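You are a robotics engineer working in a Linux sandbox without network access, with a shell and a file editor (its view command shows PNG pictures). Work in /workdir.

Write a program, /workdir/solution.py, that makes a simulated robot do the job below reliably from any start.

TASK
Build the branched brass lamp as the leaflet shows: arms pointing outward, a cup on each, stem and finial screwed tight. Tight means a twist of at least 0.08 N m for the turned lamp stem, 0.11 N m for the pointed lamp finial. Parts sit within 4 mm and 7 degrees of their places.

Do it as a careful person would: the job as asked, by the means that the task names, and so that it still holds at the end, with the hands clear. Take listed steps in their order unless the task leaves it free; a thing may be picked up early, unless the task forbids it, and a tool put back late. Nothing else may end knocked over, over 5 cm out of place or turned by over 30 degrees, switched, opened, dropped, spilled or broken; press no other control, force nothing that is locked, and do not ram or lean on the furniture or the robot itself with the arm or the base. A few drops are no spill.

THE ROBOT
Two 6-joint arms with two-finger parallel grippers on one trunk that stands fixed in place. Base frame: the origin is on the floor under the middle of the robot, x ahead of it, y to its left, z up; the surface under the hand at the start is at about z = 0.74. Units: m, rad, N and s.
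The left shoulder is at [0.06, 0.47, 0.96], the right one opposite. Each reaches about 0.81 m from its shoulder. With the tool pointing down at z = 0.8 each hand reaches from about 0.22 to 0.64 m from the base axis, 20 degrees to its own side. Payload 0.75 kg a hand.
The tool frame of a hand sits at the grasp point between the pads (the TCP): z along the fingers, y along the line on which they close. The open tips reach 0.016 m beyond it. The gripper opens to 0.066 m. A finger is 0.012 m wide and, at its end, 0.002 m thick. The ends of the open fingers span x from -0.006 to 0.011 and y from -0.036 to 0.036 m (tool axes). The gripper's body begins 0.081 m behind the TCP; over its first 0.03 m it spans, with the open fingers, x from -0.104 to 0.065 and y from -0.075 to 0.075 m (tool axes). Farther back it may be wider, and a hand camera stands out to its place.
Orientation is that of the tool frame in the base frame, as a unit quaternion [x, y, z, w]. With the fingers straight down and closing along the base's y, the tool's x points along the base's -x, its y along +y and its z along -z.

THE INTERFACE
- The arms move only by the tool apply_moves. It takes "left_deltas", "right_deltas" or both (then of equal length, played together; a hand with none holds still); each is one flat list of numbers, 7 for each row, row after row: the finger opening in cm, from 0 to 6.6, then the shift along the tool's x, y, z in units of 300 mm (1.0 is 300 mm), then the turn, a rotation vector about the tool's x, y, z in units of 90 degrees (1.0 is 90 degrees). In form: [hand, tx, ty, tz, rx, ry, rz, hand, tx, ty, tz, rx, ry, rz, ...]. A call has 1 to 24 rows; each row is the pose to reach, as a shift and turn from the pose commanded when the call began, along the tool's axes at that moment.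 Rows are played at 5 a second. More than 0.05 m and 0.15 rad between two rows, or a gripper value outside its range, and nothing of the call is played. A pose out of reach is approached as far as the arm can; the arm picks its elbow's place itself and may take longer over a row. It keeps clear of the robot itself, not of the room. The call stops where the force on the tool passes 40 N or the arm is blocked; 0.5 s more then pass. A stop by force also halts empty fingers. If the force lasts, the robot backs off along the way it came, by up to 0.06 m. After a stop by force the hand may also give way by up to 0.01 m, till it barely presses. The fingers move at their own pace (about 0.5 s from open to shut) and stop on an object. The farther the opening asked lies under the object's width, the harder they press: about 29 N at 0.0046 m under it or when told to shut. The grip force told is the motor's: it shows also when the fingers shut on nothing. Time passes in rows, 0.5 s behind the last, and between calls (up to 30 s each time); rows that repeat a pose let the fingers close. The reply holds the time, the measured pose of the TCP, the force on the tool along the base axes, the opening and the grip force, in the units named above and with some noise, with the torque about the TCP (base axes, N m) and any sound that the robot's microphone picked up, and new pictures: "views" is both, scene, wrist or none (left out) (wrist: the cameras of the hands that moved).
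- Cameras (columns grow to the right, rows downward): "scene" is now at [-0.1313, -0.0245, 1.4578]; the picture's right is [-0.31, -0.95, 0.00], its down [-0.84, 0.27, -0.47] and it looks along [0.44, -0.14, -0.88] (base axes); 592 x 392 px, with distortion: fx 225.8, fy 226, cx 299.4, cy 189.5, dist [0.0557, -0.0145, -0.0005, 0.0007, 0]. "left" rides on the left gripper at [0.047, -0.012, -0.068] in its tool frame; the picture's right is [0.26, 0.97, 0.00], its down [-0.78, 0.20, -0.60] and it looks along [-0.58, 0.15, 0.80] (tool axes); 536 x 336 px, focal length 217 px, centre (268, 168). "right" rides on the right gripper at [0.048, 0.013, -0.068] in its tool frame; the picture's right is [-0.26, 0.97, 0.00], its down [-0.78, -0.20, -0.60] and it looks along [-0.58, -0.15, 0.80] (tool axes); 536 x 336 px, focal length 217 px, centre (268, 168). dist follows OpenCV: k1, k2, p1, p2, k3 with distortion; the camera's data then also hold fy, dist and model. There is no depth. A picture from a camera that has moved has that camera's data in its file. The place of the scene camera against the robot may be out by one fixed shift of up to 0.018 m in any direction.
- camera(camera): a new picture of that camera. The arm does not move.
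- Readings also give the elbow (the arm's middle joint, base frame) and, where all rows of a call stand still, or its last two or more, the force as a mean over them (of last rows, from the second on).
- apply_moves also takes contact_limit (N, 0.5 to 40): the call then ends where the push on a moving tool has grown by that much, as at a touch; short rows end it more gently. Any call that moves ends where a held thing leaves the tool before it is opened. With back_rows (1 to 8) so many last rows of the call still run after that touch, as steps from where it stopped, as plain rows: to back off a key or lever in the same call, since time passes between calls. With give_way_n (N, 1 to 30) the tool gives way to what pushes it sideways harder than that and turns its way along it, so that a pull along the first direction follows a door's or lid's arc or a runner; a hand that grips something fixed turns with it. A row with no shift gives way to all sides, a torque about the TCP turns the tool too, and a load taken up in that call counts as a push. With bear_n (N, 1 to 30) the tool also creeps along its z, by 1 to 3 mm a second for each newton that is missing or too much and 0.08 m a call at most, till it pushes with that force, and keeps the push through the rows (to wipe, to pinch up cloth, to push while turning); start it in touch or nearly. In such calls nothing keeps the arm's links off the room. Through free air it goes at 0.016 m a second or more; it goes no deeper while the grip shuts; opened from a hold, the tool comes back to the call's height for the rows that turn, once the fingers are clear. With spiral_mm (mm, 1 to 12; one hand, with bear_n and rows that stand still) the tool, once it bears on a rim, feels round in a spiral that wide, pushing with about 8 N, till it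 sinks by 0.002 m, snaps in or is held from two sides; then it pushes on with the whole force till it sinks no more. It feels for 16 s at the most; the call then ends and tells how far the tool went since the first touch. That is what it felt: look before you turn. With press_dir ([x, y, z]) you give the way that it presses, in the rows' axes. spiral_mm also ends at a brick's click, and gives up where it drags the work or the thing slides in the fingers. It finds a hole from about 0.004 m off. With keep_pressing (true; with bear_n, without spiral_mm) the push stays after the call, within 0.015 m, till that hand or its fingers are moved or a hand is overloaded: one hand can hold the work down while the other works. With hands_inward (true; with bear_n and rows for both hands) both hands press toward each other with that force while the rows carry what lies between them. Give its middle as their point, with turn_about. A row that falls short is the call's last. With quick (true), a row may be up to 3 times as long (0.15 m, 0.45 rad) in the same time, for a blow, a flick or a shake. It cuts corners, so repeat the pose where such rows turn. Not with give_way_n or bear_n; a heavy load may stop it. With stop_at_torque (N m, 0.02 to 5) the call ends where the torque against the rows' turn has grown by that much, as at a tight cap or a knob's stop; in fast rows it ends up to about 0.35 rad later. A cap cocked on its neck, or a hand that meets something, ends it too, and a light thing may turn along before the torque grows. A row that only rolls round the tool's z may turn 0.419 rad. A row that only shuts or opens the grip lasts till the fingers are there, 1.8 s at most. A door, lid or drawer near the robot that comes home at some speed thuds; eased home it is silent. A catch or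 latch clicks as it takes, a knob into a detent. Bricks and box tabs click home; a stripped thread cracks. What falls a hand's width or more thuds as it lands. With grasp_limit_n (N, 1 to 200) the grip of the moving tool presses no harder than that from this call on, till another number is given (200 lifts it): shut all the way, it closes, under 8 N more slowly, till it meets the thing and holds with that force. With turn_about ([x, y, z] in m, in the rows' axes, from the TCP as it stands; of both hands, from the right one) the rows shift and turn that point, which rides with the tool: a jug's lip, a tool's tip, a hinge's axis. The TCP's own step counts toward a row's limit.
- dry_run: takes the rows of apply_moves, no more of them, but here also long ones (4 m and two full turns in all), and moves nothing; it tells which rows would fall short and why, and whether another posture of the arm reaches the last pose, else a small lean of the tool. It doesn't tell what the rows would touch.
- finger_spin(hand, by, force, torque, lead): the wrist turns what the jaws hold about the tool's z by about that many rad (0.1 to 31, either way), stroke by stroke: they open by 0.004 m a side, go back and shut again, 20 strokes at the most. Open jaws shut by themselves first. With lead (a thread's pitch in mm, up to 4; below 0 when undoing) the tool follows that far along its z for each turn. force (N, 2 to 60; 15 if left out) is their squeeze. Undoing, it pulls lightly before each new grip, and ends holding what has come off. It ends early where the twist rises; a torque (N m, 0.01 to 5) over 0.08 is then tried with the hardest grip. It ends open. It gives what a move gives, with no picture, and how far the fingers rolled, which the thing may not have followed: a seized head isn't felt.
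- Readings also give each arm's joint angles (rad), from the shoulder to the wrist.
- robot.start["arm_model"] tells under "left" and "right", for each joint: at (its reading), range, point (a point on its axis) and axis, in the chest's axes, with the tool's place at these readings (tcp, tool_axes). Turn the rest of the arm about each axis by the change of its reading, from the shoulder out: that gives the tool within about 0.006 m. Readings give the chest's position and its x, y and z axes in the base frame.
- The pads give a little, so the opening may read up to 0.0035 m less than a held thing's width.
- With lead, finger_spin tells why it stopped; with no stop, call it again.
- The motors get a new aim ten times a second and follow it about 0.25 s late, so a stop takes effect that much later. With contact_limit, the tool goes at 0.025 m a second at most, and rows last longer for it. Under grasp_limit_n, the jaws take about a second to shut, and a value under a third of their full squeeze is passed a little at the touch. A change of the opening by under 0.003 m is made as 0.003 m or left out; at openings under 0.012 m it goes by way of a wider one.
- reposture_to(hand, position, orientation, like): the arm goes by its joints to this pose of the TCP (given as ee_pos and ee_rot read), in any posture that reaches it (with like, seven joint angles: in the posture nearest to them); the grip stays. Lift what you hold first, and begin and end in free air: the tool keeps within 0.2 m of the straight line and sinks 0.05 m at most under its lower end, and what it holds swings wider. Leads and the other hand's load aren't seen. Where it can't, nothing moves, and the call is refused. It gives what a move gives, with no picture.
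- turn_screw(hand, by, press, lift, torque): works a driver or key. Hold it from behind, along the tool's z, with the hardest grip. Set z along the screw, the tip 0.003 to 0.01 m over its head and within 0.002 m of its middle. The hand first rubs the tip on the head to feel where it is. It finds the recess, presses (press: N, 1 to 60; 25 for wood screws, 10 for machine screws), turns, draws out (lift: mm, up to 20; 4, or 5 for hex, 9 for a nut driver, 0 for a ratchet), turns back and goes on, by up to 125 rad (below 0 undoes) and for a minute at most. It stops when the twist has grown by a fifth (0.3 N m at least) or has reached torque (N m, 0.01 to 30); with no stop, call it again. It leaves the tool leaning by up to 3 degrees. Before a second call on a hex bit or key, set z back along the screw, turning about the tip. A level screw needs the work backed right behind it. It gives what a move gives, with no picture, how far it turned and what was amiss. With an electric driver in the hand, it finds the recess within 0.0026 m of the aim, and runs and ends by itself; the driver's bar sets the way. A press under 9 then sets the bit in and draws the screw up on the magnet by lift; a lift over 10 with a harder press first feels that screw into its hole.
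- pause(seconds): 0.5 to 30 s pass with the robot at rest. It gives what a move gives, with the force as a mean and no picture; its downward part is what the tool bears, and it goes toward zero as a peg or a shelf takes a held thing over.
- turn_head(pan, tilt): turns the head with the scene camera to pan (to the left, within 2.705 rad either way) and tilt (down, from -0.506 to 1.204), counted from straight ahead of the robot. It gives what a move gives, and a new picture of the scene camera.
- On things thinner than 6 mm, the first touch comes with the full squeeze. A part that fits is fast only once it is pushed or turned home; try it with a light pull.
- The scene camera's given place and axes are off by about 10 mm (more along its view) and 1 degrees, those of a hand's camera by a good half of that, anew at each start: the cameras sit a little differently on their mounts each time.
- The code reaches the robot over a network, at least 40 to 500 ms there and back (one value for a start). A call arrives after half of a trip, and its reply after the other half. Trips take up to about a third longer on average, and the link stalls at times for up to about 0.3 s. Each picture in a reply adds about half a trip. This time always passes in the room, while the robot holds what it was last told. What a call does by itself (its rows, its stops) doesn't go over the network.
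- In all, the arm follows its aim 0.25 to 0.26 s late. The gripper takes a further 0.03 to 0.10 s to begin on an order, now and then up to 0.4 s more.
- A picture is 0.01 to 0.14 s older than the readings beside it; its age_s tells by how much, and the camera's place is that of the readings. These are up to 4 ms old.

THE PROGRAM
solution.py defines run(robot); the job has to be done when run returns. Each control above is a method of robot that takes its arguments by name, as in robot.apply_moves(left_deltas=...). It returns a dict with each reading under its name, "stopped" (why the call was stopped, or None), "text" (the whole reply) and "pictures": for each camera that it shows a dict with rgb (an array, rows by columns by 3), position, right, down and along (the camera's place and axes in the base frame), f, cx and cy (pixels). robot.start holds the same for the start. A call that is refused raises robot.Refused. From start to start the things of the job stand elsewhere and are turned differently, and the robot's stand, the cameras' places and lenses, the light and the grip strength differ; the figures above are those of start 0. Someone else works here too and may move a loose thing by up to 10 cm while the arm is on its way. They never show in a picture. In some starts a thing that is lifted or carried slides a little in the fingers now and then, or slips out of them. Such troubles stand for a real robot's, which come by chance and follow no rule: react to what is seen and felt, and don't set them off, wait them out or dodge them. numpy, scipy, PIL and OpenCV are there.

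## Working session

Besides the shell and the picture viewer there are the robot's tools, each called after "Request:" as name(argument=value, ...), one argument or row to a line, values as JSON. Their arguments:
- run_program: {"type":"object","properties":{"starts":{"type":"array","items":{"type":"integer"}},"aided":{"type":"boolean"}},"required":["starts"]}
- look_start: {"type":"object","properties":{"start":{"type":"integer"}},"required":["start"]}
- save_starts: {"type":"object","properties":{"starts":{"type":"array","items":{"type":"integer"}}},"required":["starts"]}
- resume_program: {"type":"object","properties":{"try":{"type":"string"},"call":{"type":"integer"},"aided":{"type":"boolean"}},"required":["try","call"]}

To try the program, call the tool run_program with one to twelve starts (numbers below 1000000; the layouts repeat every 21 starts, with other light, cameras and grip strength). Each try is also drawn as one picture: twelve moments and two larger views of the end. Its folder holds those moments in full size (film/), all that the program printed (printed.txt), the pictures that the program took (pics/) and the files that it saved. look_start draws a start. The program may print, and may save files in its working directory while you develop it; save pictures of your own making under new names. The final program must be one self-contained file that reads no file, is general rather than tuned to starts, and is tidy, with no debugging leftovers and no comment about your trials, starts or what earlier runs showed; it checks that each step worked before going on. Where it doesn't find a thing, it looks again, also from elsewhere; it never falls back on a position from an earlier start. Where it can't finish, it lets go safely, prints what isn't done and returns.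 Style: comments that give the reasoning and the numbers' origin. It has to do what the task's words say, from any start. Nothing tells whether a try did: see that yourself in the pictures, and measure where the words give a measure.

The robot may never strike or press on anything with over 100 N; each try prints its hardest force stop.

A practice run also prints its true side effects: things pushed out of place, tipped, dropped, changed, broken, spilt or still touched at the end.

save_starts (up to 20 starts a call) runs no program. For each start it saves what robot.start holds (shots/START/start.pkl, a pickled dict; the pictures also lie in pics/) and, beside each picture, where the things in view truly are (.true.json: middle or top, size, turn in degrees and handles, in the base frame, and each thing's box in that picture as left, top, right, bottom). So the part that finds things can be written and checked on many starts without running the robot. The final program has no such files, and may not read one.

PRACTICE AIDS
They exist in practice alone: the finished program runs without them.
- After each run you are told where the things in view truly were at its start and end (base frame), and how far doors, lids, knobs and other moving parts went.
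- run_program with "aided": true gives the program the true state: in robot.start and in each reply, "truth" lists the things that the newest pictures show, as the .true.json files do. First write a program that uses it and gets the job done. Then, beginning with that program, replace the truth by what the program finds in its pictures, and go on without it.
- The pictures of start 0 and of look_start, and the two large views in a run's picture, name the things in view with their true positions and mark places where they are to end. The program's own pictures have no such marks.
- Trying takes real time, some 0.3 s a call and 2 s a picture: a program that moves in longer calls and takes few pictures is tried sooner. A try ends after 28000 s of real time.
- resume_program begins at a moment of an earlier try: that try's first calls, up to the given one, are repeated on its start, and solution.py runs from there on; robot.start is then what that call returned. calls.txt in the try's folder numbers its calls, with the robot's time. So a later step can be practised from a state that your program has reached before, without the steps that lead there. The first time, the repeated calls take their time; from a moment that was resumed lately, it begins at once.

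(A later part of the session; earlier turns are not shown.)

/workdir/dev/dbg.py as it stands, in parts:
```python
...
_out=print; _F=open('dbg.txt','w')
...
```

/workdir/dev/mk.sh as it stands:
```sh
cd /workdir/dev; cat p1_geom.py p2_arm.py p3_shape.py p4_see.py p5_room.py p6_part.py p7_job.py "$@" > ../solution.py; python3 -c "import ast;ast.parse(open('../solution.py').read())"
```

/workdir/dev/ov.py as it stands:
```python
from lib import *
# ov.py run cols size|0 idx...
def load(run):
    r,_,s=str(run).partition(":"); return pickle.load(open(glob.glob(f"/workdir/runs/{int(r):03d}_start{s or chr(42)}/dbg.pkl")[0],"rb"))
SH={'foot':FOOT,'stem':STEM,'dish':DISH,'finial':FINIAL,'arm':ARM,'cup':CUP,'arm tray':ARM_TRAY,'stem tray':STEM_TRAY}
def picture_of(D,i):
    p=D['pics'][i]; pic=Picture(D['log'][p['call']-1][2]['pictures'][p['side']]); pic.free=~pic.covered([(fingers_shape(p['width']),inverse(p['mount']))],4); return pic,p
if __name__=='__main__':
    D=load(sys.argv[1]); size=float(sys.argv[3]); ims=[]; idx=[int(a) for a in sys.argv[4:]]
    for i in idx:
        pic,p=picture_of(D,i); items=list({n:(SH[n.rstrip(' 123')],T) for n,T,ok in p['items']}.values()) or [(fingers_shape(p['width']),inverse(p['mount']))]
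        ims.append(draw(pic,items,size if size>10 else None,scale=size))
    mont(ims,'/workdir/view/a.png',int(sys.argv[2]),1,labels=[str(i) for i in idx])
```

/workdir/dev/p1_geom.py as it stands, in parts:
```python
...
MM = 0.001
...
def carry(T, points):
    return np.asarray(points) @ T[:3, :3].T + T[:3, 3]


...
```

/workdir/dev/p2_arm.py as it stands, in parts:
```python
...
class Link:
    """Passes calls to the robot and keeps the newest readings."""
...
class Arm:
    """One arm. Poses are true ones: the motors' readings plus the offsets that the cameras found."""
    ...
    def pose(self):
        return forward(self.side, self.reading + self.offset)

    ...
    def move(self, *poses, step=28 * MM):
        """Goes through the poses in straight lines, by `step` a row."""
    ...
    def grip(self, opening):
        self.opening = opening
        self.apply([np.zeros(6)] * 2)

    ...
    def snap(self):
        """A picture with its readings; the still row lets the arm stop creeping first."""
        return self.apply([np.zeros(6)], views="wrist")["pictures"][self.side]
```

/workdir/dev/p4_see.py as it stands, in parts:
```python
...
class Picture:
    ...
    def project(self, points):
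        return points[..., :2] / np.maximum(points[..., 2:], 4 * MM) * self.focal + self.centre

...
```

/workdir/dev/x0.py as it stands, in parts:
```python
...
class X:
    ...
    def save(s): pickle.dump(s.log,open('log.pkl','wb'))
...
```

```bash
cd /workdir; sed -n 60,110p runs/031_start3/dbg.txt | cut -c1-200
```

```text
#64 pic19 r t114 at[202.8 -39.8 957.9] w65.5 F[0.3, 2.2, -2.3] 
     check foot ok m0.85 n265 d[  0.4  -3.1   0.8  -0.5   0.3 -15.5] err[ 1.  -3.7  0.5] tilt 0 yaw-0
== #64 slide foot cpu8
#67 pic20 l t123 at[286.6  12.5 879.1] w65.9 F[-4.1, 8.1, 0.1] 
     check foot ok m0.79 n381 d[ 1.  -0.8  0.9  0.2 -0.4 -0.1] err[ 1.7 -3.6  0.6] tilt 0 yaw-0
#70 pic21 l t131 at[283.1  11.  833. ] w65.9 F[0.2, -0.8, 2.6] 
     check foot ok m0.75 n480 d[ 0.2 -0.  -0.4  0.1 -0.2  0. ] err[ 1.9 -3.6  0.5] tilt 0 yaw-0
== #77 find foot cpu10
#79 pic22 l t143 at[193.5  57.5 961.9] w66.1 F[2.1, -6.9, 0.3] 
     check foot ok m0.83 n268 d[ 0.5 -1.2  0.3 -0.5  0.5 -1.6] err[ 0.5 -3.1  0.5] tilt 0 yaw-0
== #79 pick stem cpu10
   plan 22 -> right cost7 grip1 open66 lean 6/6 to seat [281.4  12.9 816. ] tilt0 cpu0.1
#82 pic23 r t152 at[ 604.6 -210.3  829.4] w65.5 F[-13.0, -5.4, -0.1] 
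     check stem tray ok m0.72 n316 d[-3.8  0.4 -1.2  0.   0.2 -0. ] err[ 1.2 -4.8 -2. ] tilt 0
     check stem ok m0.88 n178 d[ 2.7  0.1  1.6 -0.  -0.2 -0.1] err[ 0.  -4.5  0.5] tilt 0
#85 pic24 r t160 at[ 604.8 -208.6  783. ] w65.5 F[-7.8, -3.2, 2.3] 
     check stem tray ok m0.57 n211 d[-0.6 -0.3 -0.5  0.1 -0.1  0.4] err[ 1. -5. -2.] tilt 0
     check stem ok m0.78 n250 d[-0.3 -0.1  0.1 -0.2  0.2  0. ] err[-0.2 -4.5  0.6] tilt 0
#87 pic25 r t165 at[ 605.1 -208.9  785.2] w65.5 F[0.3, -0.2, 2.5] 
     check stem tray ok m0.56 n221 d[-0.1 -0.2  0.1  0.2 -0.2  0.1] err[ 0.9 -5.1 -2. ] tilt 0
     check stem ok m0.79 n250 d[ 0.3 -0.  -0.2 -0.   0.1 -0. ] err[-0.  -4.6  0.5] tilt 0
#90 pic26 r t169 at[ 603.6 -210.   807.3] w24.3 F[1.1, 0.9, -6.2] 
     check stem ok m0.79 n181 d[ 0.3  0.2 -0.2  0.  -0.  -0. ] err[ 0.5 -4.6  0.7] tilt 0
== #90 deliver stem cpu12
   plan 1 -> right cost3 grip1 open66 lean 6/6 to seat [281.3  12.7 816. ] tilt0 cpu0.0
== #90 insert stem cpu12
#92 pic27 r t175 at[216.9  39.7 892.1] w24.3 F[-2.9, -10.1, -3.5] 
     check stem ok m0.85 n183 d[-0.2  0.   0.2  0.1 -0.1 -0. ] err[ 1.9 -4.5  0.6] tilt 2
     check foot ok m0.83 n316 d[-1.1 -1.1  0.5 -0.3 -0.  -0.1] err[ 1.  -3.8  0.5] tilt 0 yaw-0
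#94 pic28 r t178 at[285.   10.6 881.4] w24.3 F[0.9, 0.7, 1.1] 
     check stem ok m0.81 n181 d[-0.1 -0.   0.  -0.1  0.  -0. ] err[ 1.3 -4.8  0.9] tilt 0 SEAT[-2.8 -2.4 25.9][-0.2  0.2]
     check foot ok m0.85 n289 d[ 0.3  0.3  0.3  0.1 -0.1  0. ] err[ 1.1 -3.7  0.5] tilt 0 yaw-0
#98 pic29 r t189 at[282.1  10.5 868.6] w24.3 F[0.2, -0.6, 0.9] 
     check stem ok m0.82 n179 d[ 0.  -0.1  0.  -0.1 -0.   0. ] err[ 1.4 -4.8  0.1] tilt 0 SEAT[-1.2  0.4 13.1][ 0.2 -0.2]
     check foot ok m0.85 n280 d[-0.2  0.2  0.4  0.  -0.   0. ] err[ 1.2 -3.8  0.5] tilt 0 yaw-0
#100 pic30 r t193 at[282.2  11.1 868.2] w24.3 F[-0.6, -1.1, 0.3] 
     check stem ok m0.84 n180 d[ 0.1  0.1 -0.1  0.   0.   0. ] err[ 1.5 -4.1 -0.4] tilt 0 SEAT[-0.5 -0.  12.6][-0.1 -0.2]
     check foot ok m0.87 n287 d[ 0.   0.  -0.2  0.1  0.  -0. ] err[ 1.2 -3.7  0.5] tilt 0 yaw-0
== #100 lower stem cpu13
#102 pic31 r t196 at[282.2  11.4 867.2] w24.3 F[-0.6, 0.8, 1.0] 
     check stem ok m0.84 n183 d[-0.  0. -0.  0.  0. -0.] err[ 1.6 -4.8 -0.4] tilt 0 SEAT[-0.3 -0.2 11.6][-0.1 -0.2]
     check foot ok m0.87 n288 d[ 0.   0.2  0.1  0.1 -0.  -0. ] err[ 1.2 -3.7  0.5] tilt 0 yaw-0
#104 pic32 r t198 at[282.4  12.  865.6] w24.3 F[0.9, 1.9, 0.4] 
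     check stem ok m0.82 n182 d[-0.  -0.   0.1 -0.  -0.1 -0. ] err[ 1.7 -4.2 -0. ] tilt 0 SEAT[ 0.2 -0.8 10. ][-0.2  0. ]
     check foot ok m0.87 n290 d[ 0.2  0.   0.1 -0.  -0.1  0. ] err[ 1.2 -3.8  0.5] tilt 0 yaw-0
#106 pic33 r t201 at[282.3  11.2 863.7] w24.3 F[0.7, 1.9, 0.3] 
     check stem ok m0.84 n183 d[-0.  -0.   0.1 -0.  -0.1 -0. ] err[ 1.6 -4.1  0.2] tilt 0 SEAT[-0.5 -0.3  8.1][-0.2  0.1]
     check foot ok m0.88 n286 d[-0.1 -0.2  0.1  0.  -0.   0. ] err[ 1.3 -3.8  0.5] tilt 0 yaw-0
#108 pic34 r t203 at[282.1  11.5 862.3] w24.3 F[0.1, 0.7, 0.6] 
     check stem ok m0.85 n181 d[-0.1  0.1 -0.   0.   0.1 -0. ] err[ 1.4 -3.8 -0.3] tilt 0 SEAT[-0.1 -0.2  6.7][-0.2 -0.1]
     check foot ok m0.88 n288 d[ 0.1  0.2 -0.1  0.1 -0.  -0. ] err[ 1.3 -3.8  0.5] tilt 0 yaw-0
```

```bash
cd /workdir; sed -n 30,60p runs/031_start3/dbg.txt | cut -c1-220; cat dev/t1.py; python dev/t1.py 31:3 right 42 52
```

```text
#25 pic11 l t42 at[482.6 239.3 917.5] w66.1 F[-0.8, -0.8, 2.4] 
     check arm tray ok m0.66 n590 d[-0.5 -1.9  0.   0.   0.2 -0. ] err[ 6.1 -4.4  0.5] tilt 0
     check arm 1 ok m0.80 n77 d[-3.6 -0.8 -0.3 -1.2 -1.   0.4] err[ 2.6 -4.5 -0.2] tilt 0
     check arm 2 ok m0.90 n85 d[-3.3 -0.3 -0.2 -0.4 -0.8  0.4] err[ 2.5 -4.9 -0.2] tilt 0
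     check arm 3 ok m0.86 n82 d[-3.3 -0.9 -0.4 -0.7 -0.4  0.3] err[ 1.6 -5.2 -0.4] tilt 0
     check cup 1 ok m0.70 n68 d[-2.9 -0.2  1.9 -0.1 -0.5  0.1] err[ 2.7 -4.2  0.3] tilt 0
     check cup 2 ok m0.69 n102 d[-3.1  0.1  0.7 -1.6  1.2  0. ] err[ 2.7 -3.7  0.1] tilt 0
     check cup 3 ok m0.78 n76 d[-2.7  1.   0.1 -0.3 -0.9 -0.1] err[ 1.1 -2.9  0. ] tilt 0
== #25 slide arm tray cpu6
#27 pic12 l t46 at[533.7 289.  818.5] w66.1 F[-4.3, 0.9, 1.2] 
     check arm tray ok m0.64 n400 d[-1.6 -0.2 -0.2  0.3 -0.  -0.2] err[ 3.6 -4.6  0.5] tilt 0
#30 pic13 l t54 at[531.  289.1 762.1] w20.2 F[-6.3, 3.5, 2.3] 
     check arm tray ok m0.53 n316 d[ 0.6  0.1  0.3  0.1 -0.2 -0. ] err[ 4.  -4.6  0.6] tilt 0
== #36 find arm tray cpu7
#38 pic14 l t66 at[ 402.5  275.7 1018.8] w65.9 F[0.6, -1.1, -3.2] 
     check arm tray ok m0.71 n539 d[-1.5  4.   0.6  0.1 -0.2  0. ] err[ 2.6 -4.   0.5] tilt 0
== #38 slide foot cpu7
#41 pic15 r t72 at[534.7 -51.5 880.8] w66.1 F[-9.6, -7.9, 0.6] 
     check foot ok m0.84 n325 d[ 0.3 -0.  -0.4  0.  -0.   0. ] err[ 1.  -4.6  0.4] tilt 0 yaw-0
#44 pic16 r t80 at[536.  -51.3 835.8] w66.1 F[0.8, 0.9, 2.1] 
     check foot ok m0.85 n447 d[-0.1  0.2 -0.1 -0.  -0.  -0. ] err[ 0.9 -4.7  0.4] tilt 0 yaw-0
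  #47 apply_moves stopped in row 4 (right hand): the force on the tool passed its limit  stops so far: 1, the hardest at 40 N | stopped in row 4 (right hand): the force on the tool passed its limit at 40 N (the readings 
Trouble: the right arm was stopped: stopped in row 4 (right hand): the force on the tool passed its limit at 40 N (the readings are from after the stop); the commanded pose is now the measured one
== #47 recover cpu8
== #50 slide foot cpu8
#52 pic17 r t90 at[534.9 -51.1 892.1] w65.5 F[-4.1, -3.2, 1.0] 
     check foot ok m0.82 n275 d[-1.   0.4  0.4 -0.1  0.1  0.5] err[ 0.6 -4.6  0.5] tilt 0 yaw-0
#54 pic18 r t94 at[534.2 -51.2 834.9] w65.5 F[0.1, 0.9, 2.0] 
     check foot ok m0.83 n449 d[ 0.1  0.1 -0.8  0.  -0.   0. ] err[ 0.5 -4.6  0.4] tilt 0 yaw-0
== #62 find foot cpu8
#64 pic19 r t114 at[202.8 -39.8 957.9] w65.5 F[0.3, 2.2, -2.3] 
from ov import *
import sys
np.set_printoptions(precision=2,suppress=True,linewidth=170)
D=load(sys.argv[1]); side=sys.argv[2]
for i in range(int(sys.argv[3]),int(sys.argv[4])+1):
    n,k,o=D['log'][i-1]
    d=np.reshape(k.get(side+'_deltas',np.zeros(7)),(-1,7))
    q=read_joints(o,side); T=forward(side,q)
    print(i,n[:5],len(d),'last',(d[-1,1:4]*300).round(1),'pos',(T[:3,3]*1e3).round(1),'lean',round(np.degrees(np.arccos(-T[2,2])),1),'F',o[side+'_ft_force'],'M',o[side+'_wrist_torque'],'w',round(o[side+'_gripper_width']*1e3,1),o[side+'_grasp_force'],'q2',q[2].round(2),(o['stopped'] or '')[:30])
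42 apply 16 last [20.  -5.7 47.5] pos [537.  -49.1 838.3] lean 22.8 F [1.5, 0.7, 2.8] M [-0.15, 0.08, 0.03] w 66.1 0.2 q2 0.96 
43 apply 15 last [1.  0.7 0.1] pos [535.7 -48.9 837.9] lean 22.8 F [0.9, 1.3, 2.7] M [-0.14, 0.09, 0.01] w 66.1 0.1 q2 0.97 
44 apply 1 last [0. 0. 0.] pos [535.7 -48.9 837.9] lean 22.8 F [0.8, 0.9, 2.1] M [-0.14, 0.11, -0.02] w 66.1 0.1 q2 0.97 
45 apply 2 last [0. 0. 0.] pos [535.4 -49.8 835.9] lean 22.5 F [-0.2, 0.8, 2.1] M [-0.04, 0.13, 0.01] w 7.4 25.1 q2 0.96 
46 apply 3 last [-30.7   1.  -36.3] pos [536.8 -47.5 839.9] lean 23.1 F [1.4, 2.3, -12.4] M [-0.13, 0.12, 0.02] w 7.4 24.7 q2 0.95 
47 apply 24 last [125.7 131.  -52.9] pos [532.6 -50.1 835.6] lean 23.4 F [-12.9, -11.4, -0.2] M [0.11, -0.07, -0.03] w 7.4 25.0 q2 1.01 stopped in row 4 (right hand):
48 apply 2 last [0. 0. 0.] pos [534.2 -48.6 836.6] lean 24.0 F [-2.4, -1.5, 0.2] M [-0.13, 0.06, 0.02] w 19.3 0.0 q2 1.01 
49 apply 4 last [-26.7   1.5 -51. ] pos [534.9 -48.1 877.5] lean 24.4 F [1.5, 1.6, -3.7] M [0.15, -0.08, -0.02] w 19.3 0.0 q2 0.96 
50 apply 2 last [0. 0. 0.] pos [534.8 -47.5 879.1] lean 24.7 F [3.8, 4.3, -2.2] M [-0.08, 0.0, 0.02] w 65.5 0.1 q2 0.96 
51 apply 1 last [4.4 0.6 1.8] pos [534.3 -48.4 894.5] lean 22.9 F [-9.2, -8.4, -0.3] M [0.11, -0.02, -0.01] w 65.5 0.0 q2 0.89 
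52 apply 1 last [0. 0. 0.] pos [534.2 -48.5 894.2] lean 22.7 F [-4.1, -3.2, 1.0] M [0.0, 0.11, 0.05] w 65.5 0.1 q2 0.89 
```

```bash
cd /workdir; python dev/t1.py 31:3 right 54 64; python dev/t1.py 31:3 left 68 76;  grep -n "slide foot" -A12 runs/031_start4/dbg.txt | cut -c1-150 | head -30
```

```text
54 apply 1 last [0. 0. 0.] pos [534.1 -49.1 837.3] lean 22.5 F [0.1, 0.9, 2.0] M [-0.11, 0.11, -0.01] w 65.5 0.0 q2 0.97 
55 apply 2 last [0. 0. 0.] pos [533.9 -48.7 835.9] lean 22.6 F [1.5, 0.8, 6.3] M [-0.13, 0.02, 0.0] w 7.4 24.6 q2 0.97 
56 apply 3 last [-31.6   2.1 -36.3] pos [535.6 -47.8 836.9] lean 23.2 F [2.1, 2.4, -12.5] M [-0.06, 0.16, -0.02] w 7.4 24.7 q2 0.97 
57 apply 24 last [129.4 133.9 -53.8] pos [353.9 -50.4 835.6] lean 23.0 F [10.3, 12.6, -16.6] M [-0.16, 0.16, -0.02] w 7.2 25.2 q2 1.71 
58 apply 17 last [ 6.8 88.5  9.9] pos [284.   15.6 847.6] lean 24.0 F [-4.5, -8.1, -8.9] M [0.08, -0.05, 0.02] w 7.2 25.1 q2 1.62 
59 apply 1 last [10.1  2.3  9. ] pos [282.4  13.4 838.2] lean 22.7 F [-2.6, -5.1, -7.9] M [0.05, -0.09, 0.02] w 7.2 24.6 q2 1.61 
60 apply 1 last [23.6  0.9 19.2] pos [281.7  12.7 835.6] lean 22.4 F [-3.1, -7.3, 13.7] M [-0.03, -0.1, 0.06] w 7.2 24.7 q2 1.61 
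61 apply 2 last [0. 0. 0.] pos [282.2  12.4 835.5] lean 22.3 F [-0.5, -1.3, -0.3] M [0.15, -0.01, -0.02] w 65.5 0.1 q2 1.61 
62 apply 4 last [-26.8   0.2 -56.1] pos [280.4   8.1 868.8] lean 20.7 F [0.3, -0.5, -4.0] M [0.12, 0.0, -0.04] w 65.5 0.1 q2 1.58 
63 apply 6 last [  36.1   63.3 -106.1] pos [199.7 -37.5 957.5] lean 9.4 F [0.7, 0.0, -3.1] M [0.12, -0.04, 0.06] w 65.5 0.0 q2 1.57 
64 apply 1 last [0. 0. 0.] pos [199.8 -37.9 958.5] lean 9.5 F [0.3, 2.2, -2.3] M [0.03, 0.02, 0.01] w 65.5 0.0 q2 1.57 
68 apply 15 last [ 0.9 -6.1 50.7] pos [286.7  19.2 832. ] lean 3.7 F [0.6, -2.1, 2.0] M [0.18, 0.03, -0.03] w 65.9 0.1 q2 1.3 
69 apply 15 last [-0.7 -0.6 -1.2] pos [285.9  18.3 832.3] lean 3.4 F [0.4, -0.5, 2.9] M [0.16, 0.04, 0.01] w 65.9 0.0 q2 1.31 
70 apply 1 last [0. 0. 0.] pos [285.9  18.3 832.3] lean 3.4 F [0.2, -0.8, 2.6] M [0.15, 0.03, -0.01] w 65.9 0.0 q2 1.31 
71 apply 2 last [0. 0. 0.] pos [286.2  18.6 831.3] lean 3.4 F [-0.7, 1.9, 2.1] M [-0.04, -0.12, -0.03] w 7.2 25.0 q2 1.31 
72 apply 2 last [-10.4   4.6 -29.5] pos [286.1  18.6 831.4] lean 3.3 F [0.0, 0.3, -14.2] M [-0.18, -0.03, 0.03] w 7.2 24.8 q2 1.31 
73 apply 7 last [-0.7  0.9  5.1] pos [288.   15.2 837. ] lean 3.2 F [-1.1, 3.1, -9.0] M [0.13, 0.05, -0.02] w 7.2 24.6 q2 1.29 
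74 apply 1 last [ 6.1 -4.3  8.6] pos [287.3  16.9 833.5] lean 3.2 F [1.8, -3.3, -8.4] M [0.17, 0.05, 0.0] w 7.2 25.0 q2 1.31 
75 apply 1 last [ 9.6 -2.1 20.6] pos [286.4  17.9 831.4] lean 3.3 F [0.8, 0.1, 5.9] M [-0.03, -0.03, 0.03] w 7.2 24.9 q2 1.31 
76 apply 2 last [0. 0. 0.] pos [269.9  10.8 830.8] lean 3.1 F [-4.0, 0.4, 6.4] M [-0.02, -0.14, 0.04] w 65.3 0.2 q2 1.31 
48:== #45 slide foot cpu7
49-#48 pic16 r t106 at[ 464.9 -187.9  882.8] w66.0 F[-6.8, -5.6, -0.3] 
50-     check foot ok m0.81 n361 d[ 0.2 -0.9 -0.3  0.2 -0.   0.6] err[-3.  -5.7  0.4] tilt 0 yaw-0
51-#53 pic17 r t122 at[ 465.8 -186.2  833. ] w66.0 F[-0.1, 1.4, 3.4] 
52-     check foot ok m0.82 n480 d[ 0.9 -0.4 -0.6 -0.1 -0.1 -0.3] err[-3.5 -5.7  0.3] tilt 0 yaw-0
53-== #62 find foot cpu8
54-#64 pic18 r t146 at[203.4 -34.3 960.1] w66.0 F[2.3, 7.5, 0.9] 
55-     check foot ok m0.90 n259 d[-2.4 -0.5  1.9 -0.6  0.5 -2.3] err[-2.7 -7.2  0.5] tilt 0 yaw-1
56-== #64 pick stem cpu8
57-   plan 24 -> right cost1 grip0 open66 lean 1/0 to seat [283.2   9.8 816. ] tilt0 cpu0.1
58-#66 pic19 r t154 at[ 541.1 -375.2  834.9] w66.0 F[0.8, 0.4, 2.2] 
59-     check stem tray ok m0.72 n315 d[-2.1  0.2 -2.6  0.   0.2  0.5] err[-5.5 -4.2 -2.1] tilt 0
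60-     check stem ok m0.82 n156 d[ 0.2  0.2  0.5 -0.6  0.  -0. ] err[-4.9 -5.9 -0.1] tilt 0
```

```bash
cd /workdir; for s in 3 4 5; do grep -n "== .* foot" runs/029_start$s/dbg.txt | head -6; done; python dev/t1.py 31:4 right 53 62
```

```text
3:== #3 find foot cpu0
19:== #15 find foot cpu3
47:== #41 shift foot cpu9
53:== #50 shift foot cpu9
59:== #58 shift foot cpu9
65:== #66 shift foot cpu9
3:== #3 find foot cpu0
19:== #15 find foot cpu3
49:== #46 shift foot cpu9
54:== #64 find foot cpu9
3:== #3 find foot cpu0
19:== #15 find foot cpu3
45:== #39 shift foot cpu7
50:== #56 find foot cpu8
53 apply 1 last [0. 0. 0.] pos [ 467.2 -179.8  836.2] lean 4.6 F [-0.1, 1.4, 3.4] M [-0.13, 0.14, 0.03] w 66.0 0.1 q2 1.39 
54 apply 2 last [0. 0. 0.] pos [ 467.  -180.   835.5] lean 4.5 F [-3.9, -1.6, 4.2] M [-0.03, 0.1, -0.04] w 7.1 33.2 q2 1.39 
55 apply 2 last [-12.9   2.5 -28.9] pos [ 469.2 -178.4  838.6] lean 4.7 F [0.5, 0.0, -12.6] M [0.04, 0.01, -0.03] w 7.1 32.6 q2 1.38 
56 apply 24 last [149.5 115.5   3.4] pos [ 284.8 -176.8  839.2] lean 4.2 F [6.0, 7.1, -13.2] M [-0.07, 0.13, -0.05] w 7.1 32.9 q2 2.02 
57 apply 24 last [-106.1  151.7   15.5] pos [283.3   6.1 844.1] lean 4.9 F [-5.3, -9.8, -9.1] M [0.17, -0.08, 0.0] w 7.1 32.7 q2 1.25 
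58 apply 2 last [-9.4 12.8  0.4] pos [282.9  22.8 844.8] lean 5.0 F [-5.3, -10.8, -9.1] M [0.17, -0.02, -0.01] w 7.1 33.4 q2 1.15 
59 apply 1 last [ 5.9 -6.7 10.9] pos [283.6  19.1 838. ] lean 5.1 F [-2.1, -2.0, -7.5] M [0.16, -0.04, -0.05] w 7.1 33.3 q2 1.15 
60 apply 1 last [10.5 -4.7 24.9] pos [282.3  19.  836.5] lean 4.8 F [1.4, 2.2, 14.4] M [-0.27, 0.15, 0.03] w 7.1 33.5 q2 1.15 
61 apply 2 last [0. 0. 0.] pos [293.7  10.3 835.4] lean 4.3 F [-1.5, -12.4, 17.5] M [0.41, 0.24, 0.14] w 65.1 0.1 q2 1.16 
62 apply 4 last [ -7.5  -7.4 -64. ] pos [290.    6.4 866.2] lean 4.4 F [0.1, 0.6, -4.1] M [0.16, 0.0, -0.03] w 66.0 0.1 q2 1.11 
```

```bash
cd /workdir; python dev/t1.py 29:4 right 54 64; python dev/t1.py 29:5 right 47 56;  python dev/t1.py 29:3 right 69 76
```

```text
54 apply 2 last [-1.4 -0.3 -3. ] pos [ 467.1 -179.   837.4] lean 4.6 F [9.5, 6.4, -14.1] M [-0.06, 0.1, -0.03] w 7.1 33.2 q2 1.38 
55 apply 2 last [ 0.4  0.6 -5. ] pos [ 466.8 -179.2  837.4] lean 4.5 F [13.2, 8.8, -16.8] M [0.15, -0.15, -0.03] w 7.1 33.3 q2 1.38 
56 apply 2 last [-1.   0.1 -5. ] pos [ 465.3 -179.9  837.5] lean 4.5 F [15.3, 11.0, -18.1] M [0.02, 0.08, 0.02] w 7.1 32.6 q2 1.38 
57 apply 24 last [ 28.2 210.8  21.8] pos [287.2 -73.  852.3] lean 3.6 F [-4.6, -6.8, -10.9] M [0.22, 0.03, -0.03] w 7.1 32.8 q2 1.63 
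58 apply 8 last [-70.8  60.3   5.2] pos [286.7  19.3 851.8] lean 3.3 F [-6.2, -10.3, -9.7] M [0.23, -0.03, -0.02] w 7.1 32.8 q2 1.14 
59 apply 7 last [ 4.4 -0.9 21.2] pos [287.1  20.8 839.8] lean 4.5 F [-4.1, -10.4, -1.0] M [0.15, -0.15, -0.03] w 7.1 33.4 q2 1.14 
60 apply 3 last [3.8 4.6 6. ] pos [287.3  20.9 840. ] lean 5.0 F [-2.1, -10.0, 2.8] M [0.12, -0.19, 0.04] w 7.1 32.9 q2 1.14 
61 apply 3 last [2.6 2.5 6. ] pos [287.4  21.1 839.9] lean 5.0 F [-2.1, -10.7, 10.5] M [-0.01, -0.24, 0.02] w 7.1 33.1 q2 1.13 
62 apply 2 last [0. 0. 0.] pos [278.   25.2 833.8] lean 5.5 F [1.7, 1.7, 1.9] M [-0.16, 0.07, 0.02] w 66.0 0.1 q2 1.14 
63 apply 2 last [ -2.7  14.7 -63.9] pos [271.1  29.5 877.8] lean 5.9 F [0.1, -0.8, -3.9] M [0.1, -0.11, 0.02] w 66.0 0.0 q2 1.06 
64 apply 2 last [0. 0. 0.] pos [271.   29.3 878.1] lean 5.9 F [-0.6, -0.5, -4.2] M [0.14, -0.14, 0.0] w 66.0 0.1 q2 1.06 
47 apply 3 last [-2.3 -0.3 -7.2] pos [ 447.3 -221.4  835.5] lean 3.0 F [2.0, 0.8, -15.7] M [0.1, -0.17, -0.04] w 7.0 32.8 q2 1.55 
48 apply 2 last [-3.  -2.3 -5.6] pos [ 448.8 -220.4  841. ] lean 2.7 F [2.8, 1.7, -14.9] M [-0.01, 0.21, 0.0] w 7.0 33.3 q2 1.55 
49 apply 24 last [-22.  198.2  20.4] pos [ 287.2 -118.2  842. ] lean 0.4 F [-4.2, -5.7, -8.8] M [0.18, -0.12, 0.05] w 7.0 32.7 q2 1.77 
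50 apply 11 last [-111.2   61.     0.8] pos [288.    7.6 839.5] lean 0.9 F [-5.7, -10.0, -9.6] M [0.19, -0.04, 0.0] w 7.0 33.0 q2 1.15 
51 apply 4 last [ 3.1  3.2 12.1] pos [287.6  10.3 834.5] lean 2.0 F [-0.2, -1.8, -5.5] M [-0.08, 0.02, 0.02] w 7.0 32.7 q2 1.15 
52 apply 2 last [2.7 5.4 2.3] pos [286.6   9.6 834.4] lean 2.1 F [-2.2, -7.9, -1.5] M [0.09, 0.06, 0.06] w 7.0 32.7 q2 1.15 
53 apply 2 last [0.7 2.9 2.1] pos [286.7   9.6 834.4] lean 2.1 F [1.5, -2.4, 0.9] M [0.0, 0.03, 0.03] w 7.0 32.9 q2 1.15 
54 apply 2 last [0. 0. 0.] pos [278.2  14.2 834.4] lean 2.3 F [0.3, 0.9, 0.4] M [-0.19, 0.07, 0.01] w 65.9 0.1 q2 1.15 
55 apply 2 last [ -2.4  10.6 -69.3] pos [273.1  18.7 887.5] lean 2.4 F [0.9, 0.3, -4.6] M [0.15, -0.08, 0.02] w 65.9 0.1 q2 1.09 
56 apply 2 last [0. 0. 0.] pos [273.   18.4 887.6] lean 2.3 F [0.1, 1.3, -3.1] M [0.19, -0.07, 0.01] w 65.9 0.2 q2 1.09 
69 apply 16 last [35.4 -1.8 68.9] pos [536.4 -48.4 837.6] lean 23.1 F [-0.3, 0.1, 2.1] M [-0.11, 0.06, 0.01] w 66.1 0.1 q2 0.97 
70 apply 14 last [ 1.8 -0.3  1.8] pos [534.7 -49.7 832.8] lean 22.3 F [-0.7, -1.1, 1.7] M [-0.13, 0.08, 0.01] w 66.1 0.1 q2 0.96 
71 apply 15 last [-1.3 -0.4 -1.2] pos [536.2 -49.  836. ] lean 23.0 F [-0.8, -1.1, 2.1] M [-0.15, 0.14, -0.01] w 66.1 0.1 q2 0.97 
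72 apply 1 last [0. 0. 0.] pos [536.2 -49.  836. ] lean 23.0 F [-0.2, 0.3, 1.8] M [-0.13, 0.09, 0.01] w 66.1 0.0 q2 0.97 
73 apply 2 last [0. 0. 0.] pos [536.6 -48.9 835.9] lean 23.1 F [-5.0, -3.6, 1.5] M [0.12, -0.13, -0.01] w 7.4 24.7 q2 0.97 
74 apply 3 last [-18.1   1.4 -27.2] pos [535.2 -49.9 836. ] lean 22.5 F [2.2, 1.0, -10.7] M [0.14, -0.16, -0.02] w 7.4 25.2 q2 0.97 
75 apply 3 last [-4.  -0.4 -6.1] pos [533.1 -51.5 836.7] lean 21.6 F [4.6, 4.5, -12.0] M [-0.07, 0.17, 0.03] w 7.4 25.1 q2 0.96 
76 apply 3 last [-4.  -0.6 -3.1] pos [535.  -49.9 836.4] lean 22.5 F [6.6, 6.5, -13.3] M [0.1, -0.02, -0.04] w 7.4 24.5 q2 0.97 
```

```bash
cd /workdir/dev; cat > e16.py <<'EOF'

def run(robot):
    link=Link(robot); arm=Arm(link,'right')
    def show(tag):
        arm.snap(); r=link.reply
        f=[x for x in r['truth'] if 'foot' in x['name']]
        _out(tag,(arm.pose[:3,3]*1e3).round(1),r['right_ft_force'],[(x['centre'],x['tilt']) for x in f])
    arm.grip(0); show('gripped'); P=arm.pose
    for L in (0,3.5):
        arm.load=L; arm.move(P,P); show(f'load{L}')
        for d in (-12,-30,-60,-30,0):
            try: arm.move(pose([d*MM,0,0])@P,step=4*MM)
            except Trouble as t: _out(str(t)[:60])
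            show(f'  {d}')
EOF
sh mk.sh dbg.py e16.py
```

```text
(no output)
```

Request:
resume_program(
  try="031_start3",
  call=44,
  aided=true,
)

```text
start 3: the program ran to its end; ended at 115 s after 26 calls; force stops 0; side effects: lamp foot is still touched; picture: runs/032_start3/film.png
truly, at the start (base frame, m): brass lamp foot middle [0.536, -0.046, 0.783], turned -106.0 degrees; curved lamp arm middle [0.573, 0.255, 0.773], turned 6.0 degrees; small lamp cup middle [0.473, 0.252, 0.76], turned -84.0 degrees; curved lamp arm middle [0.578, 0.201, 0.773], turned 6.0 degrees; small lamp cup middle [0.479, 0.191, 0.76], turned -84.0 degrees; curved lamp arm middle [0.584, 0.146, 0.773], turned 6.0 degrees; small lamp cup middle [0.486, 0.129, 0.76], turned -84.0 degrees; five-spout lamp dish middle [0.504, -0.24, 0.756], turned -92.0 degrees; turned lamp stem middle [0.606, -0.204, 0.795], turned -92.0 degrees; pointed lamp finial middle [0.603, -0.284, 0.772], turned -92.0 degrees; lamp stem tray middle [0.546, -0.241, 0.748], turned -92.0 degrees; lamp arm tray middle [0.539, 0.197, 0.753], turned -84.0 degrees; branched lamp leaflet middle [0.805, -0.04, 0.873], turned -97.0 degrees
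truly, at the end (base frame, m): brass lamp foot middle [0.518, -0.032, 0.784], turned -121.0 degrees; curved lamp arm middle [0.561, 0.304, 0.773], turned 3.0 degrees; small lamp cup middle [0.462, 0.305, 0.76], turned -87.0 degrees; curved lamp arm middle [0.564, 0.249, 0.773], turned 3.0 degrees; small lamp cup middle [0.465, 0.244, 0.76], turned -87.0 degrees; curved lamp arm middle [0.567, 0.194, 0.773], turned 3.0 degrees; small lamp cup middle [0.468, 0.182, 0.76], turned -87.0 degrees; five-spout lamp dish middle [0.504, -0.24, 0.756], turned -92.0 degrees; turned lamp stem middle [0.606, -0.204, 0.795], turned -92.0 degrees; pointed lamp finial middle [0.603, -0.284, 0.772], turned -92.0 degrees; lamp stem tray middle [0.546, -0.241, 0.748], turned -92.0 degrees; branched lamp leaflet middle [0.805, -0.04, 0.873], turned -97.0 degrees; lamp arm tray middle [0.525, 0.246, 0.753], turned -87.0 degrees
gripped [535.3 -49.8 835.9] [0.0, -0.1, 2.2] [([0.536, -0.046, 0.783], 0)]
load0 [535.3 -49.8 835.9] [-4.2, -3.9, 2.3] [([0.536, -0.046, 0.783], 0)]
  -12 [531.2 -53.3 835.9] [14.5, 11.1, 0.1] [([0.532, -0.049, 0.784], 0)]
  -30 [516.5 -61.7 835.5] [16.4, 9.3, 0.3] [([0.518, -0.057, 0.784], 0)]
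  -60 [490.8 -67.7 835.5] [15.4, 3.8, 1.7] [([0.493, -0.063, 0.784], 0)]
  -30 [498.9 -51.8 835.2] [-10.5, -18.2, 12.1] [([0.5, -0.049, 0.784], 0)]
  0 [511.3 -25.7 835.3] [-16.6, -15.4, 11.5] [([0.51, -0.024, 0.784], 0)]
load3.5 [513.6 -23.  835.5] [-0.8, 5.5, 2.2] [([0.513, -0.021, 0.784], 0)]
  -12 [517.7 -40.4 835.3] [7.9, 14.2, -4.8] [([0.517, -0.038, 0.784], 0)]
  -30 [516.6 -60.1 835.4] [12.3, 12.2, -5.9] [([0.517, -0.057, 0.784], 0)]
  -60 [498.3 -75.4 835.9] [13.9, 6.4, -6.5] [([0.499, -0.073, 0.784], 0)]
  -30 [503.2 -54.6 835.3] [-10.1, -12.7, -1.4] [([0.503, -0.052, 0.784], 0)]
  0 [518.9 -33.5 835.5] [-14.7, -11.8, -2.2] [([0.518, -0.032, 0.784], 0)]
```

```bash
cd /workdir; cat runs/031_start[34]/dbg.txt runs/029_start[45]/dbg.txt | awk '/check/ && !/m0.00/ {n=$2; if($3=="tray")n=n"tray"; for(i=1;i<=NF;i++) if($i~/^m0\.|^m1\./) {m=substr($i,2); b=int(m*20)/20; h[n" "sprintf("%.2f",b)]++}} END{for(k in h) print k,h[k]}' | sort | awk '{if($1!=p)printf "\n%s:",$1; p=$1; printf " %s=%s",$2,$3}'; cd dev; python - <<'EOF'
from ov import *
D=load('31:4')
ims=[]
for i in (92,97,100,93):
    pic,p=picture_of(D,i)
    T=[T for n,T,ok in p['items'] if 'cup' in n][-1]
    # unwrap rim: radius vs angle at z=30
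    a=np.linspace(0,2*np.pi,1080,endpoint=False); r=np.linspace(19,28,110)*MM
    P=np.stack([r[:,None]*np.cos(a),r[:,None]*np.sin(a),0.030+0*r[:,None]*a],-1)
    px=pic.project(carry(T,P.reshape(-1,3))).reshape(len(r),len(a),2).astype(np.float32)
    rgb=D['log'][p['call']-1][2]['pictures'][p['side']]['rgb']
    im=cv2.remap(rgb,px,None,cv2.INTER_CUBIC)
    for rr in (22.5,24.3): im[int((rr-19)/9*109),::6]=(0,255,255)
    im[:6,::90]=(255,0,0)
    ims.append(im[::-1])
from PIL import Image
Image.fromarray(np.vstack(ims)).save('/workdir/view/a.png')
EOF
```

```text
arm: 0.60=1 0.65=8 0.70=14 0.75=77 0.80=141 0.85=165 0.90=103 0.95=26 1.00=10
armtray: 0.45=5 0.50=7 0.55=5 0.60=27 0.65=13 0.70=14 0.75=6
cup: 0.50=17 0.55=92 0.60=140 0.65=103 0.70=31 0.75=15 0.80=10 0.85=1 0.90=1
dish: 0.00=2 0.05=2 0.25=1 0.45=3 0.70=1 0.75=1 0.80=3 0.85=8 0.90=39 0.95=5
finial: 0.10=1 0.20=1 0.75=2 0.80=9 0.85=25 0.90=14 0.95=7
foot: 0.70=3 0.75=20 0.80=76 0.85=125 0.90=85 0.95=119 1.00=21
stem: 0.50=1 0.55=1 0.60=2 0.70=6 0.75=41 0.80=110 0.85=105 0.90=43 0.95=9
stemtray: 0.50=2 0.55=4 0.60=1 0.65=5 0.70=5 0.75=1 0.80=2 0.85=2
```

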